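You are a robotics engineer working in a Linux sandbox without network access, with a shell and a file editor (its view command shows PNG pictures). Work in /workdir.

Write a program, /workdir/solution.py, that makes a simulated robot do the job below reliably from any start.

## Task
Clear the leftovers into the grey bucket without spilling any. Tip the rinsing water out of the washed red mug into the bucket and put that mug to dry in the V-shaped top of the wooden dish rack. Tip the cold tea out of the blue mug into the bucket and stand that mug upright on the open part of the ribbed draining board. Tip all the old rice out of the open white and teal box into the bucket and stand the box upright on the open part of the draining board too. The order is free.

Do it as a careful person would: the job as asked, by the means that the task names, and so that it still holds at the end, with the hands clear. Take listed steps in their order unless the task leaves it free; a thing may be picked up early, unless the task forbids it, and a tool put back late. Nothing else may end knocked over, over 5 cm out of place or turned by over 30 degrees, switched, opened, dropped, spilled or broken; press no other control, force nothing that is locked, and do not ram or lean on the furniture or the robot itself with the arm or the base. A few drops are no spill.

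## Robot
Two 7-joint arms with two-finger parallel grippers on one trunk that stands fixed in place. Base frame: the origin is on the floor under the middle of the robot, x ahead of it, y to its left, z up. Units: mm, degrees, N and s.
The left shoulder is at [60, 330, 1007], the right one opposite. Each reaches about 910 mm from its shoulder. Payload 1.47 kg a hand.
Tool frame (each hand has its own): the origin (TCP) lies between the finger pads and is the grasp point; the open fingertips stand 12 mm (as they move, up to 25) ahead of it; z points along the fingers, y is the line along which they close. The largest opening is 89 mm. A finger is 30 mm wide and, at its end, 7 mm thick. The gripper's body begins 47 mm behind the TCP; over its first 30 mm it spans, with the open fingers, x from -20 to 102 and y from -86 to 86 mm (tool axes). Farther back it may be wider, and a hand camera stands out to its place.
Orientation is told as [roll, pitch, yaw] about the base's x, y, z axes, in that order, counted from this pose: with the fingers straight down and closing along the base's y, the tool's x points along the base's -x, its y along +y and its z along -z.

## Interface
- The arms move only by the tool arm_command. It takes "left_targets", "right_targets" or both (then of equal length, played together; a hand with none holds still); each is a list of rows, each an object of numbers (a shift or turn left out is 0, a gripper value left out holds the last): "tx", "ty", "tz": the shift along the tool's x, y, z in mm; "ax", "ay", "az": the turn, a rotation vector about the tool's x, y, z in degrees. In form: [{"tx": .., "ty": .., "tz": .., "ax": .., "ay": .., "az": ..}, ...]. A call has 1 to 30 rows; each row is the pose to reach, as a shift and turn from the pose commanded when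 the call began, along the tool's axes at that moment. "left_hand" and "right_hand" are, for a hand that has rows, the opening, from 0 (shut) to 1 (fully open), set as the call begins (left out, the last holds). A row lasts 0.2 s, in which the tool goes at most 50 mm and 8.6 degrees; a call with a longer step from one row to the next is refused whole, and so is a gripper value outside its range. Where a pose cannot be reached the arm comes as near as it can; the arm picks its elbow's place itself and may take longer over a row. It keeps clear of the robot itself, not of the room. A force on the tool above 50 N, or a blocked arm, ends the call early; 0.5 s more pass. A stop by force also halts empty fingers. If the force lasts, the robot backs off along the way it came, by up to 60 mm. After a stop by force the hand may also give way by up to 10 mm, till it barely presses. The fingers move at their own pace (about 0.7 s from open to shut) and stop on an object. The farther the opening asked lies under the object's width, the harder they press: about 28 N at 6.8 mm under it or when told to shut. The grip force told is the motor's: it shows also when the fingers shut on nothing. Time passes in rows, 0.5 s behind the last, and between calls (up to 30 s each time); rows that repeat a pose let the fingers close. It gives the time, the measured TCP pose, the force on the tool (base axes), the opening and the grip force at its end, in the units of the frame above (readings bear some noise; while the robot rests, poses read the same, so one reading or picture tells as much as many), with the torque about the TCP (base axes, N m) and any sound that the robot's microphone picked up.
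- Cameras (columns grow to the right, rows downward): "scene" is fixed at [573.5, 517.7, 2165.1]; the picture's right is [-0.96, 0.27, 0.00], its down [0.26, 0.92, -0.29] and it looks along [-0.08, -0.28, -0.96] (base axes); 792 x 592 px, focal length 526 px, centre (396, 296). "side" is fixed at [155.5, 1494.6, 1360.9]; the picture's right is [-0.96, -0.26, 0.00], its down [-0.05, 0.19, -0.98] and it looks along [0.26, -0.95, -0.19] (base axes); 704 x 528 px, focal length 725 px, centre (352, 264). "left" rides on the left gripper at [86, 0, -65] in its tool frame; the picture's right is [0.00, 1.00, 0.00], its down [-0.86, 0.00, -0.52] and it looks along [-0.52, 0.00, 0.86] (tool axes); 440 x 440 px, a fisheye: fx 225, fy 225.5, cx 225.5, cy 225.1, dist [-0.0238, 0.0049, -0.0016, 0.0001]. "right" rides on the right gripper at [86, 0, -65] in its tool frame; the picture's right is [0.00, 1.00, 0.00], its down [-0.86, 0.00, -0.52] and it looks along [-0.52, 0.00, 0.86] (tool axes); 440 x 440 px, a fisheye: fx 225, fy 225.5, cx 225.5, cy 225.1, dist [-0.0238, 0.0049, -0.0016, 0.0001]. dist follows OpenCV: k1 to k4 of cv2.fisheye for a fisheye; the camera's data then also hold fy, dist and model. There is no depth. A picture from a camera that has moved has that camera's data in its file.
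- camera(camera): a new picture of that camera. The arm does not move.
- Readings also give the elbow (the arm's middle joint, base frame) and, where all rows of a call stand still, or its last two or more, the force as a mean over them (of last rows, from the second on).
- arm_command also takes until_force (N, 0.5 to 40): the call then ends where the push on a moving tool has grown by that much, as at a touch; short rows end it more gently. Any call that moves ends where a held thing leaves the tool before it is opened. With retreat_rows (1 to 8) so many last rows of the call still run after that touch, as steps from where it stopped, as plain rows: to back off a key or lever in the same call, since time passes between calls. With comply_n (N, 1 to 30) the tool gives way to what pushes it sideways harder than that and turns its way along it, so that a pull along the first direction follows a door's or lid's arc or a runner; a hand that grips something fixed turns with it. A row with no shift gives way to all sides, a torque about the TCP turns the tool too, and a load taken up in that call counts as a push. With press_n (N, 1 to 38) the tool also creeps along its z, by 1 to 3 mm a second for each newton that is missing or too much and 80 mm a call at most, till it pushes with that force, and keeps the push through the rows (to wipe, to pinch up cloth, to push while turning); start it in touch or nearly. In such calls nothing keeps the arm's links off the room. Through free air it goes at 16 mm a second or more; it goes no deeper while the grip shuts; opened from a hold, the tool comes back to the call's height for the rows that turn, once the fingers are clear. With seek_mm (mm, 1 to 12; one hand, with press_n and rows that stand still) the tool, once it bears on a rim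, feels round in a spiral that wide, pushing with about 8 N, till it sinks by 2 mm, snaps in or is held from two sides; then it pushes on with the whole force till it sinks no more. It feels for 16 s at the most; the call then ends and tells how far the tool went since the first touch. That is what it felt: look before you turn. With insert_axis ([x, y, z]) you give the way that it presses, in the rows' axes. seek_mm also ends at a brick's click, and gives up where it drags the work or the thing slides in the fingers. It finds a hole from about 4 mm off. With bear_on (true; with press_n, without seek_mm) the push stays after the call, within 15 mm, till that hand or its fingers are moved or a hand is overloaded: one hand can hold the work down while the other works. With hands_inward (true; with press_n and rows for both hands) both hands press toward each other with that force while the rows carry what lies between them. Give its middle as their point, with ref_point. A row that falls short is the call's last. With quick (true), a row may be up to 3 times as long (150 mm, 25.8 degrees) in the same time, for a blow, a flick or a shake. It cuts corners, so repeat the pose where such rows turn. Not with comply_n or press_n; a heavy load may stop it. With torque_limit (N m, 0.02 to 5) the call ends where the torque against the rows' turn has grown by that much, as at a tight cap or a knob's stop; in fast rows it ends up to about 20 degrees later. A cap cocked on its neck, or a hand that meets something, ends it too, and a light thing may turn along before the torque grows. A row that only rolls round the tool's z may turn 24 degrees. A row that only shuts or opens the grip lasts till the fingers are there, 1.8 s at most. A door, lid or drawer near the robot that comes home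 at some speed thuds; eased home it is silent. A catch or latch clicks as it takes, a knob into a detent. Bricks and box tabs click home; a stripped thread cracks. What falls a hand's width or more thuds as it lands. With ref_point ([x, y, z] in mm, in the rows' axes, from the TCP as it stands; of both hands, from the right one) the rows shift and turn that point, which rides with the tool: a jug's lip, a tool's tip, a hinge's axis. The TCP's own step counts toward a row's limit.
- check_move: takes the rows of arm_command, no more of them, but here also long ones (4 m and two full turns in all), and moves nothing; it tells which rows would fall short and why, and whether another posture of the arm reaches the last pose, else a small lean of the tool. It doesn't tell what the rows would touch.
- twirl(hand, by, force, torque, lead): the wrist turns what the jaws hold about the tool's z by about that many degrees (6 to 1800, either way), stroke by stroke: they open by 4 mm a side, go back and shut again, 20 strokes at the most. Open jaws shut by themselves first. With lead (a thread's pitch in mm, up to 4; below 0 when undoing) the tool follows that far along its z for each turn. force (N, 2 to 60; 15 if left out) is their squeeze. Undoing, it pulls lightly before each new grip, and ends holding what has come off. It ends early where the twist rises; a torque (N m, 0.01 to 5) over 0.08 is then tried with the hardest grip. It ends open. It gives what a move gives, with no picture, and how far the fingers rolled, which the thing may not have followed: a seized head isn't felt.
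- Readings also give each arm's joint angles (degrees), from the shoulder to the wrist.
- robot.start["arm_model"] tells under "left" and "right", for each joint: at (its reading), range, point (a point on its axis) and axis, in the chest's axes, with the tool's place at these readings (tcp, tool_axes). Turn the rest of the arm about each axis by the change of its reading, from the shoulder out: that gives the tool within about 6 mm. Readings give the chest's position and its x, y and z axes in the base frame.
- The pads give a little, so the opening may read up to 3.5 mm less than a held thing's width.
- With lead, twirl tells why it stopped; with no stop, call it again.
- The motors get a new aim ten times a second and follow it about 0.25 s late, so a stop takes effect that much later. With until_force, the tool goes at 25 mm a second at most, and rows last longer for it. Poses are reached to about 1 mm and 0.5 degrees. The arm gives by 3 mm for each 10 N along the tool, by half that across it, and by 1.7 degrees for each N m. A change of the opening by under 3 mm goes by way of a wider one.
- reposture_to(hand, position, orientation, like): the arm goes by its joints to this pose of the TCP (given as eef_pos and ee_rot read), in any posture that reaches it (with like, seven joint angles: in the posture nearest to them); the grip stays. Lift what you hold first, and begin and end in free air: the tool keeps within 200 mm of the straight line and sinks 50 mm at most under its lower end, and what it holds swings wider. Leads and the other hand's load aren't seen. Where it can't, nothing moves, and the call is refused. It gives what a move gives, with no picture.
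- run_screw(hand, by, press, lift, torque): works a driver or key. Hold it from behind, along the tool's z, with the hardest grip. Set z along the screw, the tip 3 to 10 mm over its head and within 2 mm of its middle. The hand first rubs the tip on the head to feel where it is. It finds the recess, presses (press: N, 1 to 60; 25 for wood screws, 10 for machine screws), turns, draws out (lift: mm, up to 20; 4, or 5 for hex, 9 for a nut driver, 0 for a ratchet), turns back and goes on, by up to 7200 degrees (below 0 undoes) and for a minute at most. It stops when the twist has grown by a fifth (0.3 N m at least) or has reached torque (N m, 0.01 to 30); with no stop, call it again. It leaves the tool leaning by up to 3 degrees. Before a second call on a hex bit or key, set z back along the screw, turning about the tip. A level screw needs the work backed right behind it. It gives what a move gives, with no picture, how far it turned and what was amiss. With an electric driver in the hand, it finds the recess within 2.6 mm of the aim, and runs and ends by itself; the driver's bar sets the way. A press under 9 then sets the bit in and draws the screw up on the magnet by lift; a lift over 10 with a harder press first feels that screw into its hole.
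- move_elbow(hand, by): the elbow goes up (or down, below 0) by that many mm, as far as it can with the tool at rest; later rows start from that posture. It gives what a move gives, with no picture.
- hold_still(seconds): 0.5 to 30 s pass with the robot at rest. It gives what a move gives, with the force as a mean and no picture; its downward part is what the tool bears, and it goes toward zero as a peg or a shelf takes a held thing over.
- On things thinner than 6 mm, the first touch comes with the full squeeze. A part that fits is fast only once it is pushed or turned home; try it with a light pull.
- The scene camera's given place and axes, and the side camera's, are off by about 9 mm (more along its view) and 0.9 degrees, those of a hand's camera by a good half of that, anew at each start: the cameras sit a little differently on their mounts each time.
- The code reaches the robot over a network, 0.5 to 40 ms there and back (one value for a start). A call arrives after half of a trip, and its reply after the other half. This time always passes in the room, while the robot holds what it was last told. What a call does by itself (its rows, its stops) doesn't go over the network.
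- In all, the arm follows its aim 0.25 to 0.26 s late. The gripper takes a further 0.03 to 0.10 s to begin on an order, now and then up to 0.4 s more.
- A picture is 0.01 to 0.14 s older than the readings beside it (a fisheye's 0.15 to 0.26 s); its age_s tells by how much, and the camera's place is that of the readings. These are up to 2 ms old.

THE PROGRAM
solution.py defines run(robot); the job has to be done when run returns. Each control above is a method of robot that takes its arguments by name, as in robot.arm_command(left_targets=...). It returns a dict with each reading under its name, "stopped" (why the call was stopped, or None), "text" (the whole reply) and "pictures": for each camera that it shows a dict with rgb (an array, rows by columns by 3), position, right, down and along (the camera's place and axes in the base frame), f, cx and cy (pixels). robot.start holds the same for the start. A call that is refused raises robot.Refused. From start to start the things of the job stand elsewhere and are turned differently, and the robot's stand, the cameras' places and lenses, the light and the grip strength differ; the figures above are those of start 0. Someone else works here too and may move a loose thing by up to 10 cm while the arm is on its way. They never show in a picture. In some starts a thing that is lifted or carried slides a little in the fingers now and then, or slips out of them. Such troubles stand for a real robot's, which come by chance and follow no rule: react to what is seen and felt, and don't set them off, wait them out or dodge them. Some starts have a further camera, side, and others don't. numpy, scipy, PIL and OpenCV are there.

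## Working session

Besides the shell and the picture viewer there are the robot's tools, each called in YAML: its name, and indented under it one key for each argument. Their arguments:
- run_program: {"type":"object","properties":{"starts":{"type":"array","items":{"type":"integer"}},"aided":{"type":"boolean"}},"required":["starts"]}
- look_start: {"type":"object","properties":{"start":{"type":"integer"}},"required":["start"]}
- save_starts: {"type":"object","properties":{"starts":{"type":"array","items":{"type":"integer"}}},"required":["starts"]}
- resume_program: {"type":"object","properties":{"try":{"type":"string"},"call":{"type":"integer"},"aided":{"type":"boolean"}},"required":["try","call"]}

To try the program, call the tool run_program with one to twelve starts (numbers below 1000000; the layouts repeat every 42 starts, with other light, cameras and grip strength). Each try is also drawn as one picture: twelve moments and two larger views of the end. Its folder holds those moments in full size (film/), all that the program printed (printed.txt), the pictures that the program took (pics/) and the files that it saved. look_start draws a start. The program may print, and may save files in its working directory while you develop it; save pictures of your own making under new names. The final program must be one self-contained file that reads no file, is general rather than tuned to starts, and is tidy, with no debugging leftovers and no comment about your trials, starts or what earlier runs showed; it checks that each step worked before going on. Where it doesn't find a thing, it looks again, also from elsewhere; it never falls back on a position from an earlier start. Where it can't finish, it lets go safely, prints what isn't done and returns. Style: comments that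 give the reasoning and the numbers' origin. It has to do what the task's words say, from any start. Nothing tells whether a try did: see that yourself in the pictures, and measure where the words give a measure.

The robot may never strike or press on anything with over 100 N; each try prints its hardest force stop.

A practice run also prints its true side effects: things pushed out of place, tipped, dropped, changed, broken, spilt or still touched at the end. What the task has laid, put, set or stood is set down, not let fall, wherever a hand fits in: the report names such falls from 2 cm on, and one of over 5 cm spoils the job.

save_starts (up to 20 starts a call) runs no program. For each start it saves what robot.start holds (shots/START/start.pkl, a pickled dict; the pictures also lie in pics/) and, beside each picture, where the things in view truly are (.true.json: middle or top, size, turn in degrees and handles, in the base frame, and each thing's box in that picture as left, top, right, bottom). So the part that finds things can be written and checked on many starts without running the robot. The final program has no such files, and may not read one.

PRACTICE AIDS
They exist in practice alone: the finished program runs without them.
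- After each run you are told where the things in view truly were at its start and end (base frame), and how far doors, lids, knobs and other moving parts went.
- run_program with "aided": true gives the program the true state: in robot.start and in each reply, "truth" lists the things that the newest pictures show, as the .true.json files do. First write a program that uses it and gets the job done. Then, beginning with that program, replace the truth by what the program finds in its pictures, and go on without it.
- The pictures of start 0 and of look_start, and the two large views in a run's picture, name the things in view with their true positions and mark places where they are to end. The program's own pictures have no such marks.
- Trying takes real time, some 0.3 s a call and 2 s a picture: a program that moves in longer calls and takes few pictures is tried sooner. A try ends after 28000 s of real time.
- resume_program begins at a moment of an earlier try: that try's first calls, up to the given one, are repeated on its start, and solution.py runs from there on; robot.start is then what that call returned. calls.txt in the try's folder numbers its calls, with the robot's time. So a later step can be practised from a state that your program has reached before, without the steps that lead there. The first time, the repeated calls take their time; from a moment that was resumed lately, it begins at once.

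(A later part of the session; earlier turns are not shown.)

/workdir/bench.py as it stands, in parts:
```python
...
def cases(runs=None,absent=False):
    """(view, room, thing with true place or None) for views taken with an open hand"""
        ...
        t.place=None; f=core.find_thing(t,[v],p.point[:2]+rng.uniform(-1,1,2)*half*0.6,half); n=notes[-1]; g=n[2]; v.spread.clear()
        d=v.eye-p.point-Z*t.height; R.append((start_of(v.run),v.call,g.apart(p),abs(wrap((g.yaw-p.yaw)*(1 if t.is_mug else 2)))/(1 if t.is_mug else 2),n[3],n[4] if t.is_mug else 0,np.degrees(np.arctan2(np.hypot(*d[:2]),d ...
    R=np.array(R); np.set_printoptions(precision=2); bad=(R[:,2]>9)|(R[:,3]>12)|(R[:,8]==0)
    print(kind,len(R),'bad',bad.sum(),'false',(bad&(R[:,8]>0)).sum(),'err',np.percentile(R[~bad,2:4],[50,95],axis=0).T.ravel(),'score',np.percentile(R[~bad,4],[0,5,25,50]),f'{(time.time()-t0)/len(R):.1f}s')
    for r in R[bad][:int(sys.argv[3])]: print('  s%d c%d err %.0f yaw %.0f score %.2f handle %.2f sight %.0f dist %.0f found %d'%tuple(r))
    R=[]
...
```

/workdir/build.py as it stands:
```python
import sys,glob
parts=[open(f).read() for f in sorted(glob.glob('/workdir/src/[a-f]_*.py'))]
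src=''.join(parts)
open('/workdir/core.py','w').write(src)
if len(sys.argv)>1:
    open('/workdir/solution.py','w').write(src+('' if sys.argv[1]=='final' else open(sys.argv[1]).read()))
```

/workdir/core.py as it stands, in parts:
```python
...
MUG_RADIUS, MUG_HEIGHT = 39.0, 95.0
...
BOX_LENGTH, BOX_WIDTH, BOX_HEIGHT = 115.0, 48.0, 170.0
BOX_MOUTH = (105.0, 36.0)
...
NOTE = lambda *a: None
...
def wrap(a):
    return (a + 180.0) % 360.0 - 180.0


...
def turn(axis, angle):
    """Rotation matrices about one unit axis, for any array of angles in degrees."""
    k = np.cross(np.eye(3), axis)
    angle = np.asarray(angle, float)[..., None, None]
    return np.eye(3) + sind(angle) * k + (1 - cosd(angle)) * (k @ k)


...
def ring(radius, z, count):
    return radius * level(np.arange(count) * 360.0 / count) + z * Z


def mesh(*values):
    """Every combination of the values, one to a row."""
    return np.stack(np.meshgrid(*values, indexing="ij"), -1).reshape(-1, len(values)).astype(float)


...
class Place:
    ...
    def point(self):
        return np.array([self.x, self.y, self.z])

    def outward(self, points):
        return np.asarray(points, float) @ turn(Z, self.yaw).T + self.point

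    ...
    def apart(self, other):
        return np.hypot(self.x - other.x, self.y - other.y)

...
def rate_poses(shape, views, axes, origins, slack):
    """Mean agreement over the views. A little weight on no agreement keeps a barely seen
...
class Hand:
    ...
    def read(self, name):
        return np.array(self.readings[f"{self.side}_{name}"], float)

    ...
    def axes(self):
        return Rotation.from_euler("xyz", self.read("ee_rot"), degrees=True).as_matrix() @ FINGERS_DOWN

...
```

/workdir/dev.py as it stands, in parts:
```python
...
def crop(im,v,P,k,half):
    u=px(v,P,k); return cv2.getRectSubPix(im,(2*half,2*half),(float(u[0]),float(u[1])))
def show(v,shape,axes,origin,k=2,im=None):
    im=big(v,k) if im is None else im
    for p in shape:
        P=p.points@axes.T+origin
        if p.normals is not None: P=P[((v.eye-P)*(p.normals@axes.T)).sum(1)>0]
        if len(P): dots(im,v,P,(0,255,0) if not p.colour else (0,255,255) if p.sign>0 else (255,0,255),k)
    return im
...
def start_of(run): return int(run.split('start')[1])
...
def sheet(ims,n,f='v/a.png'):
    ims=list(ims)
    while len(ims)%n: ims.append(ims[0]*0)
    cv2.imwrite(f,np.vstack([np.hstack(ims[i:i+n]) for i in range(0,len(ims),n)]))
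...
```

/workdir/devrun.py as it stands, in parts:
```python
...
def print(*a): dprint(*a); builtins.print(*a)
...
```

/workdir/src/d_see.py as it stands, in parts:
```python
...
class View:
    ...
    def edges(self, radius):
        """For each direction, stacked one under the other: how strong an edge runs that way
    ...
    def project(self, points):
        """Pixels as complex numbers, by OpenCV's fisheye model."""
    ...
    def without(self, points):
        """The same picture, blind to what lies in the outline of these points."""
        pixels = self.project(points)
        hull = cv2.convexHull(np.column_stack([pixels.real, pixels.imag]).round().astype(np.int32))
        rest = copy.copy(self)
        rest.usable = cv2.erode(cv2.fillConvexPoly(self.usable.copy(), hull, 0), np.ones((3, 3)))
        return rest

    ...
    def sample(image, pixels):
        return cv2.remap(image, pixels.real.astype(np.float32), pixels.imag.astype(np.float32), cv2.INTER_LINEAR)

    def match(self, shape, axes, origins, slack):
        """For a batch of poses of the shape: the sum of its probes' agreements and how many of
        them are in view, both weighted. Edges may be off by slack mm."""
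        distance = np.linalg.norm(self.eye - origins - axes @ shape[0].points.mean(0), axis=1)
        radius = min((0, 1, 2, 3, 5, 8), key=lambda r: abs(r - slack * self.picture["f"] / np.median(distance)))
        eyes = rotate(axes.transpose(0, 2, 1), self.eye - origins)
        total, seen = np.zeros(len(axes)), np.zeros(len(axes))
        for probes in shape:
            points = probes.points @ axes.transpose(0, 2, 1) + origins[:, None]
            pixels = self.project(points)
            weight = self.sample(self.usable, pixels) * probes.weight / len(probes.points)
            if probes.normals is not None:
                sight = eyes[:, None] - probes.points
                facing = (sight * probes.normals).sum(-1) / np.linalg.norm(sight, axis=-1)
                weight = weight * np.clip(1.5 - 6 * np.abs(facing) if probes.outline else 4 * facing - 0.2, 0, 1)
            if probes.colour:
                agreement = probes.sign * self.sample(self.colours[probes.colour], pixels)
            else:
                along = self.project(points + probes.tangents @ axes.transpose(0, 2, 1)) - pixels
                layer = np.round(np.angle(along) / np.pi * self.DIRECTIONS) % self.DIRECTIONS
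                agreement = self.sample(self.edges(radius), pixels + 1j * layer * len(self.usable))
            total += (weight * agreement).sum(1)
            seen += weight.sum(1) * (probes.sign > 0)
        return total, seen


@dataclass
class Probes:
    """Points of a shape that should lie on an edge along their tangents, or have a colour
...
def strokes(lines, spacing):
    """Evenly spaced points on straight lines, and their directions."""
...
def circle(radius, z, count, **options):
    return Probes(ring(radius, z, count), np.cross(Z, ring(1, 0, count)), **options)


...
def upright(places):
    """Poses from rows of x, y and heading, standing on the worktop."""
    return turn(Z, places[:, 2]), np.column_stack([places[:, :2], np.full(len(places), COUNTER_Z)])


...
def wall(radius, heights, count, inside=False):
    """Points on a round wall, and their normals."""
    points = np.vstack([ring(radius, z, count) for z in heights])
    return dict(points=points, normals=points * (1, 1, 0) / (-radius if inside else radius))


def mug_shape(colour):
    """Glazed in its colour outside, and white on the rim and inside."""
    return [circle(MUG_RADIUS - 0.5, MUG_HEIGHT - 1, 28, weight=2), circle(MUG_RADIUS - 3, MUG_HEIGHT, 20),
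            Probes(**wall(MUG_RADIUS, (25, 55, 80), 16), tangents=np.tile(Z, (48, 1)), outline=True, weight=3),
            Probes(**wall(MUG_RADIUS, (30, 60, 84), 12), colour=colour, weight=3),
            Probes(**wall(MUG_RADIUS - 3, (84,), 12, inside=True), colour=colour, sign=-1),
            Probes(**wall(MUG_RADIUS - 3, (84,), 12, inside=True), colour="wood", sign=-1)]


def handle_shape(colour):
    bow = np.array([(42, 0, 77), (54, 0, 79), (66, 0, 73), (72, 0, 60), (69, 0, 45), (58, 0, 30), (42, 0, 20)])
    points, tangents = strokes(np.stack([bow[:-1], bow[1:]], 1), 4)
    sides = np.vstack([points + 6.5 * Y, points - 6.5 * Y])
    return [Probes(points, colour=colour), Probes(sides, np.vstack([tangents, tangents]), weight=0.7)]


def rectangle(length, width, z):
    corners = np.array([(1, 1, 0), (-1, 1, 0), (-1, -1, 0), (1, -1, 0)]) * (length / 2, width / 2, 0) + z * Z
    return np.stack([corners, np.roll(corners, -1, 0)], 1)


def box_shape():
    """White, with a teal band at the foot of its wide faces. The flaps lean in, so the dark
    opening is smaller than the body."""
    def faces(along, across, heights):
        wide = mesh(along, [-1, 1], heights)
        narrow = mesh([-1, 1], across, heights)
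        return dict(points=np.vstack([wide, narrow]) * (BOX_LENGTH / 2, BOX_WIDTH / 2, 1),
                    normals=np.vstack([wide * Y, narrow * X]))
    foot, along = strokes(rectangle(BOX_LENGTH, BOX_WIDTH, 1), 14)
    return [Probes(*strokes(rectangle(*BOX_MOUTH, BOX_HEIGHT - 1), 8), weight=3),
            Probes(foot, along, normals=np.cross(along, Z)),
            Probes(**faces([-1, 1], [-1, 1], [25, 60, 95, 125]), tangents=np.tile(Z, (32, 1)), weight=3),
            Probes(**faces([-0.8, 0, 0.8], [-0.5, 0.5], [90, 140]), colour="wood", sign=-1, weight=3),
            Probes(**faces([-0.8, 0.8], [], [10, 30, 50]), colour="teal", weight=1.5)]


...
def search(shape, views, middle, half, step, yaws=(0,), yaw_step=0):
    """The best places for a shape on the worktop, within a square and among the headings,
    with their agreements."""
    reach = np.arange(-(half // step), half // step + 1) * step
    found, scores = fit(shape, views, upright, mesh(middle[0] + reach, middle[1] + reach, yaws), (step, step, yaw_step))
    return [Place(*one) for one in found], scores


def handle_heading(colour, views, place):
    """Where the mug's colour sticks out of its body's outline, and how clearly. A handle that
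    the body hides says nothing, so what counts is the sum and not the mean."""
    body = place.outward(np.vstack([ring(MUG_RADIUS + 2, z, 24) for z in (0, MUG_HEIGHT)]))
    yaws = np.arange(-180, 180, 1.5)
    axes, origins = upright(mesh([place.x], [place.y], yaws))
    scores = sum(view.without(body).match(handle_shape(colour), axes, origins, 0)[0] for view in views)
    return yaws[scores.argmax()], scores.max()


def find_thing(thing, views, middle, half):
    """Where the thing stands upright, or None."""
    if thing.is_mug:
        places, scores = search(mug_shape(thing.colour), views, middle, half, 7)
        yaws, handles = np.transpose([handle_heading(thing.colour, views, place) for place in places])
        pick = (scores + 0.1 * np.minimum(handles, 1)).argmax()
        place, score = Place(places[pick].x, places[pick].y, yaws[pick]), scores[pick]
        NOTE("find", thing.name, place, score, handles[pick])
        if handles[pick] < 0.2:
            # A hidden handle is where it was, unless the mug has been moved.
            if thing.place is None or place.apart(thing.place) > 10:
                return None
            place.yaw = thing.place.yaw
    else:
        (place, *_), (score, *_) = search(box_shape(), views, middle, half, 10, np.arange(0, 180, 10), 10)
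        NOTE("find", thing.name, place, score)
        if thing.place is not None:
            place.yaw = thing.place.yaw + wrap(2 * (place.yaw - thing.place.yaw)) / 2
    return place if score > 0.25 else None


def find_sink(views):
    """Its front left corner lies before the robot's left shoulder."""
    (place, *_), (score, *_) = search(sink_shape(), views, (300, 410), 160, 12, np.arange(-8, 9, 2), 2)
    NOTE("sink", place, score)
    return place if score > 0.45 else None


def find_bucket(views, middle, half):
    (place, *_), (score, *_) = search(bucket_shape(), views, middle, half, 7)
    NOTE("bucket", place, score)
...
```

```bash
cd /workdir; python3 - <<'E'
s=open('src/d_see.py').read()
old=s[s.index("            if probes.normals is not None:\n                sight = eyes"):s.index("            total += (weight * agreement)")]
new='''            sight = eyes[:, None] - probes.points
            sight /= np.linalg.norm(sight, axis=-1, keepdims=True)
            if probes.colour:
                agreement = probes.sign * self.sample(self.colours[probes.colour], pixels)
            else:
                along = self.project(points + probes.tangents @ axes.transpose(0, 2, 1)) - pixels
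                layer = np.round(np.angle(along) / np.pi * self.DIRECTIONS) % self.DIRECTIONS
                agreement = self.sample(self.edges(radius), pixels + 1j * layer * len(self.usable))
                # An edge that points at the camera is short in the picture, and counts less.
                length = np.sqrt(1.001 - (sight * probes.tangents).sum(-1) ** 2)
                weight, sight = weight * length, sight / length[..., None]
            if probes.normals is not None:
                facing = (sight * probes.normals).sum(-1)
                weight = weight * np.clip(1.5 - 6 * np.abs(facing) if probes.outline else 4 * facing - 0.2, 0, 1)
'''
s=s.replace(old,new)
s=s.replace('''    return [Probes(*strokes(rectangle(*BOX_MOUTH, BOX_HEIGHT - 1), 8), weight=3),
''','''    rim, round_rim = strokes(rectangle(*BOX_MOUTH, BOX_HEIGHT - 1), 8)
    return [Probes(rim, round_rim, normals=Z, weight=2.5), Probes(rim, round_rim, normals=np.cross(round_rim, Z)),
''')
a=s.index('def handle_heading'); b=s.index('def find_sink')
s=s[:a]+'''def handle_heading(colour, views, place):
    """Where the mug's colour sticks out of its body's outline, and how much of the handle shows
    there. A handle that the body hides says nothing, so the sum counts and not the mean."""
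    body = place.outward(np.vstack([ring(MUG_RADIUS + 2, z, 24) for z in (0, MUG_HEIGHT)]))
    yaws = np.arange(-180, 180, 1.5)
    poses = upright(mesh([place.x], [place.y], yaws))
    glaze, sides = (sum(view.without(body).match([probes], *poses, 0)[0] for view in views) for probes in handle_shape(colour))
    pick = (glaze + sides).argmax()
    return yaws[pick], glaze[pick]


def find_mug(thing, views, middle, half):
    """Rim and outline tell a mug, and the glaze on its wall or its handle tells which one."""
    shape, found = mug_shape(thing.colour), []
    for place, score in zip(*search(shape, views, middle, half, 7)):
        place.yaw, handle = handle_heading(thing.colour, views, place)
        glaze = handle + sum(view.match(shape[:1], np.eye(3)[None], place.point[None], 0)[0][0] for view in views)
        found.append((score + 0.1 * min(glaze, 1), place, score, glaze, handle))
    _, place, score, glaze, handle = max(found, key=lambda one: one[0])
    NOTE("find", thing.name, place, score, glaze, handle)
    if handle < 0.08:
        # A hidden handle is where it was, unless the mug has been moved.
        if thing.place is None or place.apart(thing.place) > 10:
            return None
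        place.yaw = thing.place.yaw
    return place if score > 0.22 and glaze > 0.25 else None


def find_box(thing, views, middle, half):
    (place, *_), (score, *_) = search(box_shape(), views, middle, half, 10, np.arange(0, 180, 10), 10)
    NOTE("find", thing.name, place, score)
    if thing.place is not None:
        place.yaw = thing.place.yaw + wrap(2 * (place.yaw - thing.place.yaw)) / 2
    return place if score > 0.33 else None


def find_thing(thing, views, middle, half):
    """Where the thing stands upright, or None."""
    return (find_mug if thing.is_mug else find_box)(thing, views, middle, half)


'''+s[b:]
s=s.replace('''    return [circle(MUG_RADIUS - 0.5, MUG_HEIGHT - 1, 28, weight=2), circle(MUG_RADIUS - 3, MUG_HEIGHT, 20),
            Probes(**wall(MUG_RADIUS, (25, 55, 80), 16), tangents=np.tile(Z, (48, 1)), outline=True, weight=3),
            Probes(**wall(MUG_RADIUS, (30, 60, 84), 12), colour=colour, weight=3),
''','''    return [Probes(**wall(MUG_RADIUS, (30, 60, 84), 12), colour=colour, weight=3),
            circle(MUG_RADIUS - 0.5, MUG_HEIGHT - 1, 28, weight=2), circle(MUG_RADIUS - 3, MUG_HEIGHT, 20),
            Probes(**wall(MUG_RADIUS, (25, 55, 80), 16), tangents=np.tile(Z, (48, 1)), outline=True, weight=5),
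''')
open('src/d_see.py','w').write(s)
s=open('bench.py').read()
s=s.replace("handle %.2f sight","glaze %.2f sight").replace("f is not None))","f is not None,n[5] if t.is_mug else 0))").replace("found %d'","found %d handle %.2f'")
open('bench.py','w').write(s)
E
python3 build.py;(python3 bench.py mug 130 24 > o1.txt &  python3 bench.py box 130 14 > o2.txt; wait); cat o1.txt o2.txt
```

```text
mug 175 bad 13 false 1 err [2.49 6.1  1.   3.  ] score [0.23 0.27 0.3  0.34] 0.7s
  s1 c27 err 4 yaw 62 score 0.24 glaze 0.06 sight 28 dist 454 found 0 handle 0.00
  s2 c20 err 5 yaw 128 score 0.40 glaze 0.99 sight 41 dist 391 found 0 handle 0.00
  s2 c125 err 1 yaw 72 score 0.34 glaze 0.76 sight 39 dist 262 found 0 handle 0.00
  s2 c157 err 124 yaw 8 score 0.13 glaze 0.28 sight 45 dist 394 found 0 handle 0.27
  s10 c50 err 1 yaw 0 score 0.20 glaze 0.81 sight 1 dist 332 found 0 handle 0.81
  s11 c5 err 3 yaw 10 score 0.39 glaze 0.05 sight 17 dist 423 found 0 handle 0.04
  s11 c158 err 10 yaw 2 score 0.43 glaze 1.54 sight 57 dist 516 found 1 handle 0.56
  s12 c19 err 2 yaw 92 score 0.41 glaze 0.98 sight 37 dist 375 found 0 handle 0.00
  s4 c122 err 4 yaw 92 score 0.35 glaze 0.72 sight 40 dist 255 found 0 handle 0.00
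  s4 c159 err 4 yaw 86 score 0.28 glaze 0.72 sight 44 dist 377 found 0 handle 0.00
  s5 c29 err 4 yaw 2 score 0.25 glaze 0.16 sight 18 dist 422 found 0 handle 0.16
  s5 c64 err 3 yaw 94 score 0.42 glaze 1.18 sight 80 dist 184 found 0 handle 0.00
  s8 c88 err 4 yaw 86 score 0.39 glaze 0.97 sight 39 dist 335 found 0 handle 0.00
absent 70 [0.12 0.24 0.28] [(7.0, 88.0, 0.13, 1.54), (12.0, 24.0, 0.28, 0.0), (11.0, 24.0, 0.27, 0.0), (1.0, 24.0, 0.27, 0.0), (8.0, 25.0, 0.26, 0.0), (10.0, 25.0, 0.26, 0.0)]
box 83 bad 4 false 0 err [3.19 5.67 0.5  1.52] score [0.34 0.35 0.39 0.41] 2.0s
  s12 c124 err 15 yaw 13 score 0.19 glaze 0.00 sight 99 dist 223 found 0 handle 0.00
  s12 c139 err 13 yaw 11 score 0.20 glaze 0.00 sight 107 dist 225 found 0 handle 0.00
  s12 c187 err 14 yaw 11 score 0.19 glaze 0.00 sight 99 dist 224 found 0 handle 0.00
  s5 c102 err 6 yaw 0 score 0.33 glaze 0.00 sight 64 dist 200 found 0 handle 0.00
absent 36 [0.2  0.24 0.26] [(7.0, 121.0, 0.26, 0.0), (12.0, 116.0, 0.25, 0.0), (5.0, 131.0, 0.25, 0.0), (10.0, 123.0, 0.25, 0.0), (0.0, 26.0, 0.24, 0.0), (11.0, 24.0, 0.23, 0.0)]
```

```bash
cd /workdir; python3 - <<'E'
from bench import *
ims=[]
for v,room,t,p in cases(['011_start12','011_start5','011_start4']):
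    if 'box' in t.name and (start_of(v.run),v.call) in((12,124),(5,102),(4,134),(12,139)):
        im=show(v,box_shape(),turn(Z,p.yaw),p.point,k=2); ims.append(crop(im,v,p.point+85*Z,2,290)); print(v.call,p,v.eye,[ (round(float(a[0]),2),round(float(b[0]),2)) for a,b in (v.match([q],turn(Z,[p.yaw]),p.point[None],0) for q in box_shape())])
sheet(ims[:3],3)
E
```

```text
124 Place(x=325.0, y=437.0, yaw=-4.0, z=904.0) [ 105.5  451.  1037.8] [(0.0, 0.0), (-0.0, 0.12), (0.03, 0.14), (0.08, 0.7), (-0.0, 0.0), (0.0, 0.0)]
139 Place(x=325.0, y=437.0, yaw=-4.0, z=904.0) [ 110.5  452.8 1007.2] [(0.0, 0.0), (0.0, 0.12), (0.04, 0.14), (0.1, 0.72), (-0.0, 0.0), (0.0, 0.0)]
102 Place(x=548.0, y=567.0, yaw=-133.0, z=904.0) [ 402.   461.4 1161.7] [(0.55, 1.51), (0.05, 0.21), (0.0, 0.14), (0.05, 0.47), (-0.0, 0.0), (0.0, 0.0)]
134 Place(x=471.0, y=615.0, yaw=-84.0, z=904.0) [ 480.2  488.  1189.5] [(0.82, 1.9), (-0.0, 0.12), (0.03, 0.1), (0.08, 0.26), (-0.0, 0.0), (0.0, 0.0)]
```

View /workdir/v/a.png

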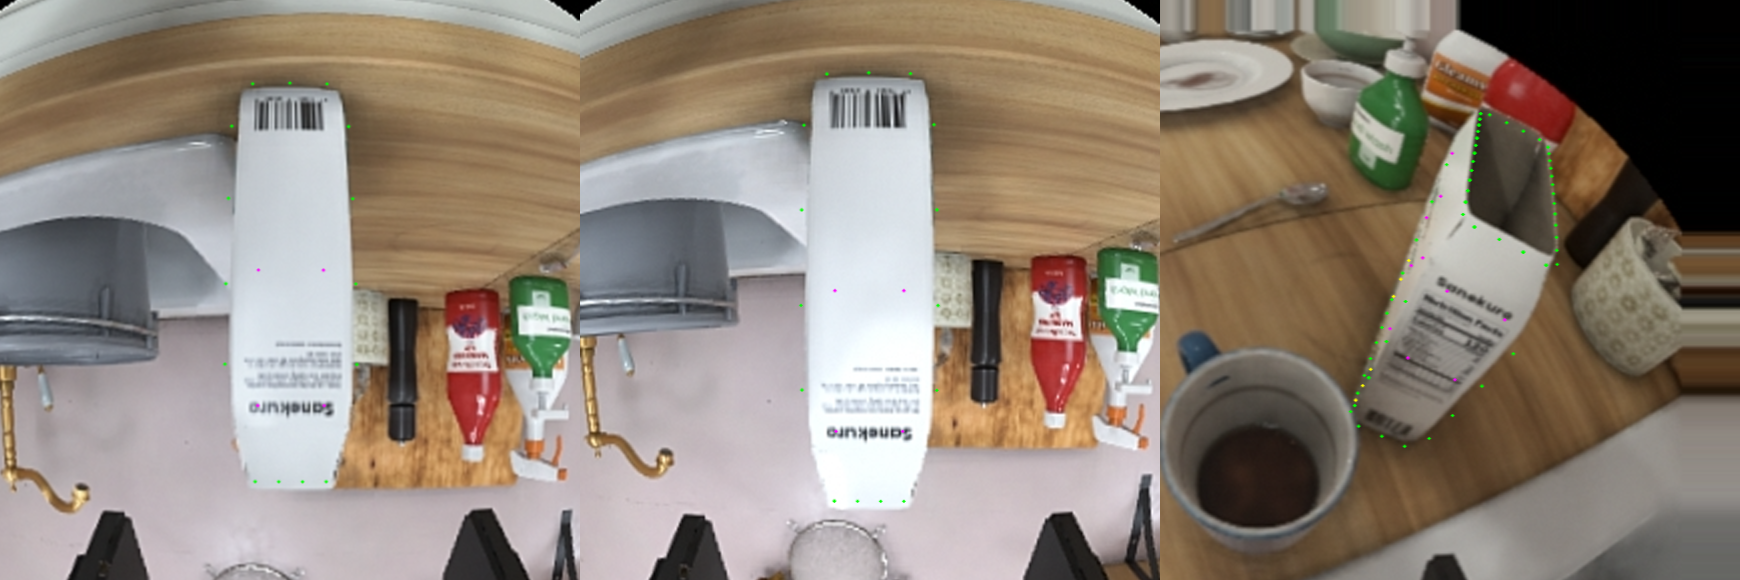

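```bash
cd /workdir
python3 - <<'E'
from bench import *
import core
C=[(v,p) for v,room,t,p in cases() if 'box' in t.name and np.linalg.norm(v.eye-p.point-120*Z)<290]
print(len(C))
def shape(L,W,ML,MW,H):
    rim=strokes(rectangle(ML,MW,H),8); foot,along=strokes(rectangle(L,W,1),14)
    P=np.vstack([mesh([-1,1],[-1,1],[25,60,95,125])]*2); N=np.vstack([P[:16]*X,P[16:]*Y])
    return [Probes(*rim,normals=Z,weight=2.5),Probes(*rim,normals=np.cross(rim[1],Z)),Probes(foot,along,normals=np.cross(along,Z)),Probes(P*(L/2,W/2,1),np.tile(Z,(32,1)),normals=N,weight=3)]
D=mesh(np.arange(-4,4.1,1),np.arange(-4,4.1,1),[-1,0,1])
def f(x): s=shape(*x); return np.mean([rate_poses(s,[v],*upright(D+(p.x,p.y,p.yaw)),0).max() for v,p in C])
x=np.array([115,48,105,36,169.]); best=f(x); print(x,best)
for st in (2,2,1):
    for i in range(5):
        for sg in(1,-1):
            while True:
                y=x.copy(); y[i]+=sg*st; s=f(y)
                if s<=best: break
                x,best=y,s
    print(x,best)
E
```

```text
28
[115.  48. 105.  36. 169.] 0.3841746581446084
[115.  46. 105.  34. 171.] 0.4133350169590018
[113.  46. 103.  34. 171.] 0.41962287184876557
[112.  45. 102.  34. 171.] 0.42184850912365557
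```

```bash
cd /workdir; ls; wc -l src/*; cat build.py
```

```text
__pycache__
bench.py
body.py
both.sh
build.py
calls.py
core.py
dev.py
devlog.py
devrun.py
draw.py
exp3.py
exp4.py
exp5.py
held.py
hops.py
kin.py
look.py
mkviews.py
mont.py
o1.txt
o2.txt
pics
runs
shots
solution.py
src
src_v1
start0
summ.py
t1.py
t2.py
t3.py
t4.py
t5.py
tr.py
truth.py
v
vis.py
xlib.py
   91 src/a_head.py
  205 src/b_shapes.py
  449 src/c_plan.py
  365 src/d_see.py
  116 src/e_act.py
  276 src/f_job.py
 1502 total
import sys,glob
parts=[open(f).read() for f in sorted(glob.glob('/workdir/src/[a-f]_*.py'))]
src=''.join(parts)
open('/workdir/core.py','w').write(src)
if len(sys.argv)>1:
    open('/workdir/solution.py','w').write(src+('' if sys.argv[1]=='final' else open(sys.argv[1]).read()))
```

```bash
cd /workdir; cat src/a_head.py src/b_shapes.py
```

```text
import copy
from dataclasses import dataclass

import cv2
import numpy as np
from scipy.spatial.transform import Rotation

# Sizes of the things and of the kitchen (mm), measured in calibrated pictures.
COUNTER_Z = 904.0
MUG_RADIUS, MUG_HEIGHT = 39.0, 95.0
HANDLE_REACH, HANDLE_HEIGHT = 77.0, 55.0
BOX_LENGTH, BOX_WIDTH, BOX_HEIGHT = 115.0, 48.0, 170.0
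BOX_MOUTH = (105.0, 36.0)
BUCKET_RADIUS, BUCKET_RIM_Z = 133.0, 1002.0
SEAT = (6.0, 191.0)       # a mug's axis in the V: toward the lower wing, and over the worktop
BOARD_MIDDLE, BOARD_HALF = np.array([243.0, -575.0]), np.array([125.0, 100.0])
WORKTOP_MIDDLE, WORKTOP_HALF = np.array([130.0, 125.0]), np.array([165.0, 115.0])
BASIN_MIDDLE, RACK_MIDDLE = (265.0, -265.0, 0.0), (310.0, -850.0, 0.0)

NOTE = lambda *a: None


def sind(a):
    return np.sin(np.radians(a))


def cosd(a):
    return np.cos(np.radians(a))


def wrap(a):
    return (a + 180.0) % 360.0 - 180.0


def level(angle):
    """Level unit vectors with these headings."""
    angle = np.asarray(angle, float)
    return np.stack([cosd(angle), sind(angle), np.zeros_like(angle)], -1)


def turn(axis, angle):
    """Rotation matrices about one unit axis, for any array of angles in degrees."""
    k = np.cross(np.eye(3), axis)
    angle = np.asarray(angle, float)[..., None, None]
    return np.eye(3) + sind(angle) * k + (1 - cosd(angle)) * (k @ k)


X, Y, Z = np.eye(3)


def tool_axes(pose):
    """A pose is [x, y, z, heading, lean, roll]. The fingers lean from straight down toward
    the heading; at roll 0 they close level, with the camera on top. So whatever is held
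    stays upright while only the place and the heading change."""
    return turn(Z, pose[..., 3]) @ turn(Y, -pose[..., 4]) @ turn(X, 180.0) @ turn(Z, pose[..., 5])


def rotate(axes, points):
    return (axes @ points[..., None])[..., 0]


def ring(radius, z, count):
    return radius * level(np.arange(count) * 360.0 / count) + z * Z


def mesh(*values):
    """Every combination of the values, one to a row."""
    return np.stack(np.meshgrid(*values, indexing="ij"), -1).reshape(-1, len(values)).astype(float)


@dataclass
class Place:
    """Where something stands: the middle of its foot and its heading."""
    x: float
    y: float
    yaw: float = 0.0
    z: float = COUNTER_Z

    @property
    def point(self):
        return np.array([self.x, self.y, self.z])

    def outward(self, points):
        return np.asarray(points, float) @ turn(Z, self.yaw).T + self.point

    def inward(self, points):
        return (points - self.point) @ turn(Z, self.yaw)


    def apart(self, other):
        return np.hypot(self.x - other.x, self.y - other.y)

# --------------------------------------------------------------------------------------
# The arm and the room as shapes
# --------------------------------------------------------------------------------------

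# Balls that cover the right arm's links in the outline of the side pictures: link, place
# from the shoulder with all joints at zero, radius. The left arm is its mirror image.
LINK_BALLS = np.array([
    (0, 0, 0, -180, 52), (0, 0, 0, -90, 52), (0, 0, 0, 0, 56), (0, 0, 55, 0, 52),
    (1, 0, 95, 0, 50), (1, 0, 95, 62, 48), (1, 0, 95, 125, 48), (1, 0, 50, 125, 50),
    (1, 0, 0, 130, 52), (2, 0, 0, 200, 48), (2, 25, 0, 250, 48), (2, 52, 0, 293, 52),
    (2, 52, -45, 293, 48), (3, 52, -88, 293, 48), (3, 14, -88, 335, 46), (3, -25, -86, 375, 48),
    (3, -25, -45, 375, 46), (3, -25, 0, 375, 50), (3, -25, 0, 440, 45), (4, -25, 0, 500, 45),
    (4, -25, -45, 560, 42), (4, -25, -60, 636, 45), (5, -25, 10, 636, 48), (5, -101, 0, 636, 52),
    (5, -101, 0, 700, 45)], float)
SHOULDER, UPPER_ARM, WRIST = 4, 9, 19     # where these begin among the balls
# The same for the open hand in the tool frame: body, box on its back, camera and stalk,
# knuckles, and last the fingers.
HAND_BALLS = np.array(
    [(0, 0, -145, 44), (0, 18, -110, 40), (0, -18, -110, 40), (0, 28, -72, 28),
     (0, -28, -72, 28), (-42, 0, -97, 26), (86, 0, -65, 18), (58, 0, -90, 12)]
    + [(x, side * y, z, r) for x, y, z, r in
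       ((0, 75, -68, 13), (0, 64, -48, 15), (0, 52, -25, 15), (8, 51, 2, 10), (-8, 51, 2, 10))
       for side in (1, -1)], float)
FINGER_BALLS = 6
CAMERA_PLACE = np.array([86.0, 0.0, -65.0])
CAMERA_AXES = np.array([(0, -0.856, -0.517), (1, 0, 0), (0, -0.517, 0.856)])    # right, down, along

MUG_POINTS = np.vstack([ring(MUG_RADIUS, z, 8) for z in (0, MUG_HEIGHT / 2, MUG_HEIGHT)]
                       + [[(62, 0, 82), (HANDLE_REACH, 0, HANDLE_HEIGHT), (62, 0, 28)]])
BOX_POINTS = mesh([-0.5, 0, 0.5], [-0.5, 0.5], np.linspace(0, 1, 5)) * (BOX_LENGTH, BOX_WIDTH, BOX_HEIGHT)


@dataclass
class Thing:
    name: str
    hand: str
    colour: str
    is_mug: bool
    to_rack: bool = False
    place: Place = None
    emptied: bool = False
    done: bool = False
    tries: int = 0
    better_places: np.ndarray = None

    @property
    def height(self):
        return MUG_HEIGHT if self.is_mug else BOX_HEIGHT

    @property
    def width(self):
        return 2 * MUG_RADIUS if self.is_mug else BOX_WIDTH

    @property
    def points(self):
        return MUG_POINTS if self.is_mug else BOX_POINTS

    @property
    def tilt(self):
        """Liquid is out once the wall slopes; rice needs its 35 degrees of repose on top of
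        the 13 by which the box narrows."""
        return 118.0 if self.is_mug else 145.0

    @property
    def home(self):
        """Middle and half size of the free surface on which the thing is expected."""
        return (BOARD_MIDDLE, BOARD_HALF) if self.to_rack else (WORKTOP_MIDDLE, WORKTOP_HALF)

    @property
    def stages(self):
        pouring = () if self.emptied else ("to_bucket", "tip") if self.to_rack else ("to_bucket", "tip", "right")
        return ("take", "lift", *pouring, *(("to_rack", "lay") if self.to_rack else ("to_board", "stand")))


def block_distance(p, low, high):
    out = np.maximum(np.asarray(low, float) - p, p - np.asarray(high, float))
    return np.linalg.norm(np.maximum(out, 0), axis=-1) + np.minimum(out.max(-1), 0)


def corner_distance(a, b):
    return np.hypot(np.maximum(a, 0), np.maximum(b, 0)) + np.minimum(np.maximum(a, b), 0)


def post_distance(p, x, y, radius, top):
    return corner_distance(np.hypot(p[..., 0] - x, p[..., 1] - y) - radius, p[..., 2] - top)


def rod_distance(p, a, b):
    a, along = np.asarray(a, float), np.subtract(b, a)
    share = np.clip((p - a) @ along / (along @ along), 0, 1)
    return np.linalg.norm(p - a - share[..., None] * along, axis=-1)


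class Room:
    """What has been found so far, and how far any point is from it."""

    def __init__(self, things):
        self.things = things
        self.sink = self.bucket = self.rack = None

    def counter_distance(self, points):
        """The worktop is L-shaped; the sink's rim stands 9 mm above it."""
        p = self.sink.inward(points)
        return corner_distance(np.minimum(-55 - p[..., 0], 255 - p[..., 1]), p[..., 2] - 9)

    def rack_distance(self, points):
        """Seen along its V the rack is five boards, 24 mm thick: the near wing and its leg, the
        far wing and its leg, and the cup shelf. Their front ends differ a little."""
        p = self.rack.inward(points)
        boards = (((0, 124), (132, 235), -188), ((0, 135), (-130, 5), -188), ((0, 124), (-138, 277), -204),
                  ((0, 135), (128, 5), -204), ((95, 35), (178, 77), -182))
        return np.min([corner_distance(rod_distance(p[..., 1:], a, b) - 12, np.maximum(front - p[..., 0], p[..., 0] - 208))
                       for a, b, front in boards], 0)

    def thing_distance(self, thing, points):
        p = thing.place.inward(points)
        if not thing.is_mug:
            return block_distance(p, (-BOX_LENGTH / 2, -BOX_WIDTH / 2, 0),
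                                  (BOX_LENGTH / 2, BOX_WIDTH / 2, BOX_HEIGHT))
        return np.minimum(post_distance(p, 0, 0, MUG_RADIUS, MUG_HEIGHT),
                          block_distance(p, (0, -7, 20), (HANDLE_REACH, 7, 88)))

    def distance(self, points, skip=()):
        """To all but the worktop and what is named in skip."""
        p = self.sink.inward(points)
        found = [
            548 - p[..., 0], p[..., 1] + 1045,                          # the two walls
            block_distance(p, (440, -330, 400), (560, 900, 1000)),      # utensils on the wall
            post_distance(p, 428, -478, 24, 310),                       # tap: column,
            post_distance(p, 430, -408, 36, 168),                       # lever
            rod_distance(p, (428, -478, 285), (377, -305, 297)) - 33,   # and swan neck
            post_distance(p, 445, 78, 78, 250),                         # crock of utensils,
            rod_distance(p, (460, 50, 130), (480, -55, 225)) - 48,      # with spatulas leaning out
            post_distance(p, 470, 175, 32, 215),                        # pepper mill
            post_distance(p, 383, 255, 48, 230),                        # washing-up liquid
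            post_distance(p, 286, 310, 42, 180),                        # soap
            block_distance(p, (485, 0, 0), (560, 900, 330)),            # chopping board
            block_distance(p, (350, 305, 0), (560, 900, 290)),          # spray bottle and roll
            block_distance(p, (20, 350, 0), (560, 900, 80)),            # dishes
            post_distance(points, -140, 0, 45, 1500),                   # the robot's own mast
            block_distance(points, (-170, -110, 1430), (20, 110, 1600)),  # and head
            post_distance(points, self.bucket.x, self.bucket.y, BUCKET_RADIUS + 14, BUCKET_RIM_Z)]
        if "rack" not in skip:
            found.append(self.rack_distance(points))
        found += [self.thing_distance(thing, points) for thing in self.things
                  if thing.place is not None and thing.name not in skip]
        return np.min(found, 0)


class Arm:
    """Kinematics from robot.start["arm_model"], for many postures (in degrees) at once."""

    def __init__(self, start, hand):
        model = start["arm_model"][hand]
        chest, axes = np.array(start["chest position"]), np.array(start["chest axes"])
        self.low, self.high = np.array(model["range"], float).T
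        self.pivots = np.array(model["point"]) @ axes + chest
        self.axes = np.array(model["axis"]) @ axes
        self.axes /= np.linalg.norm(self.axes, axis=1, keepdims=True)
        self.tcp = np.array(model["tcp"]) @ axes + chest
        self.tool = (np.array(model["tool_axes"]) @ axes).T
        # Keep the model as it is with all joints at zero, where the balls are given.
        tcp, tool, pivots, axes, _ = self.forward(-np.array([model["at"]]))
        self.tcp, self.tool, self.pivots, self.axes = tcp[0], tool[0], pivots[0], axes[0]
        self.shoulder = self.pivots[0]
        self.links = self.shoulder + LINK_BALLS[:, 1:4] * (1, -1 if hand == "left" else 1, 1)

    def forward(self, q):
        frame, shift = np.tile(np.eye(3), (len(q), 1, 1)), np.zeros((len(q), 3))
        pivots, axes, frames = [], [], []
        for pivot, axis, angle in zip(self.pivots, self.axes, q.T):
            pivots.append(frame @ pivot + shift)
            axes.append(frame @ axis)
            frame = frame @ turn(axis, angle)
            shift = pivots[-1] - frame @ pivot
            frames.append((frame, shift))
        return (frame @ self.tcp + shift, frame @ self.tool,
                np.stack(pivots, 1), np.stack(axes, 1), frames)

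    def solve(self, q, pose, rounds):
        """Least joint motion toward the poses, which is how the arm itself follows rows.
        Gives the postures, the miss in mm and how far each is from being singular."""
        goal = tool_axes(pose)
        for count in range(rounds + 1):
            tcp, tool, pivots, axes, _ = self.forward(q)
            twist = Rotation.from_matrix(goal @ tool.transpose(0, 2, 1)).as_rotvec()
            # A radian counts as much as 300 mm, the length of a link.
            error = np.hstack([(pose[:, :3] - tcp) / 300, twist])
            size = np.linalg.norm(error, axis=1, keepdims=True)
            jacobian = np.concatenate([np.cross(axes, tcp[:, None] - pivots) / 300, axes], 2)
            gram = jacobian.transpose(0, 2, 1) @ jacobian
            if count == rounds:
                return q, size[:, 0] * 300, np.sqrt(np.abs(np.linalg.eigvalsh(gram)[:, 0]))
            error = error / np.maximum(size / 0.5, 1)
            step = jacobian @ np.linalg.solve(gram + 4e-4 * np.eye(6), error[..., None])
            q = np.clip(q + np.degrees(step[..., 0]), self.low, self.high)

    def balls(self, q):
        """Centres and radii of the balls of the links and of the hand, and the tool's pose."""
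        tcp, tool, _, _, frames = self.forward(q)
        links = np.stack([frames[link][0] @ ball + frames[link][1]
                          for link, ball in zip(LINK_BALLS[:, 0].astype(int), self.links)], 1)
        hand = HAND_BALLS[:, :3] @ tool.transpose(0, 2, 1) + tcp[:, None]
        return np.concatenate([links, hand], 1), np.r_[LINK_BALLS[:, 4], HAND_BALLS[:, 3]], tcp, tool
```

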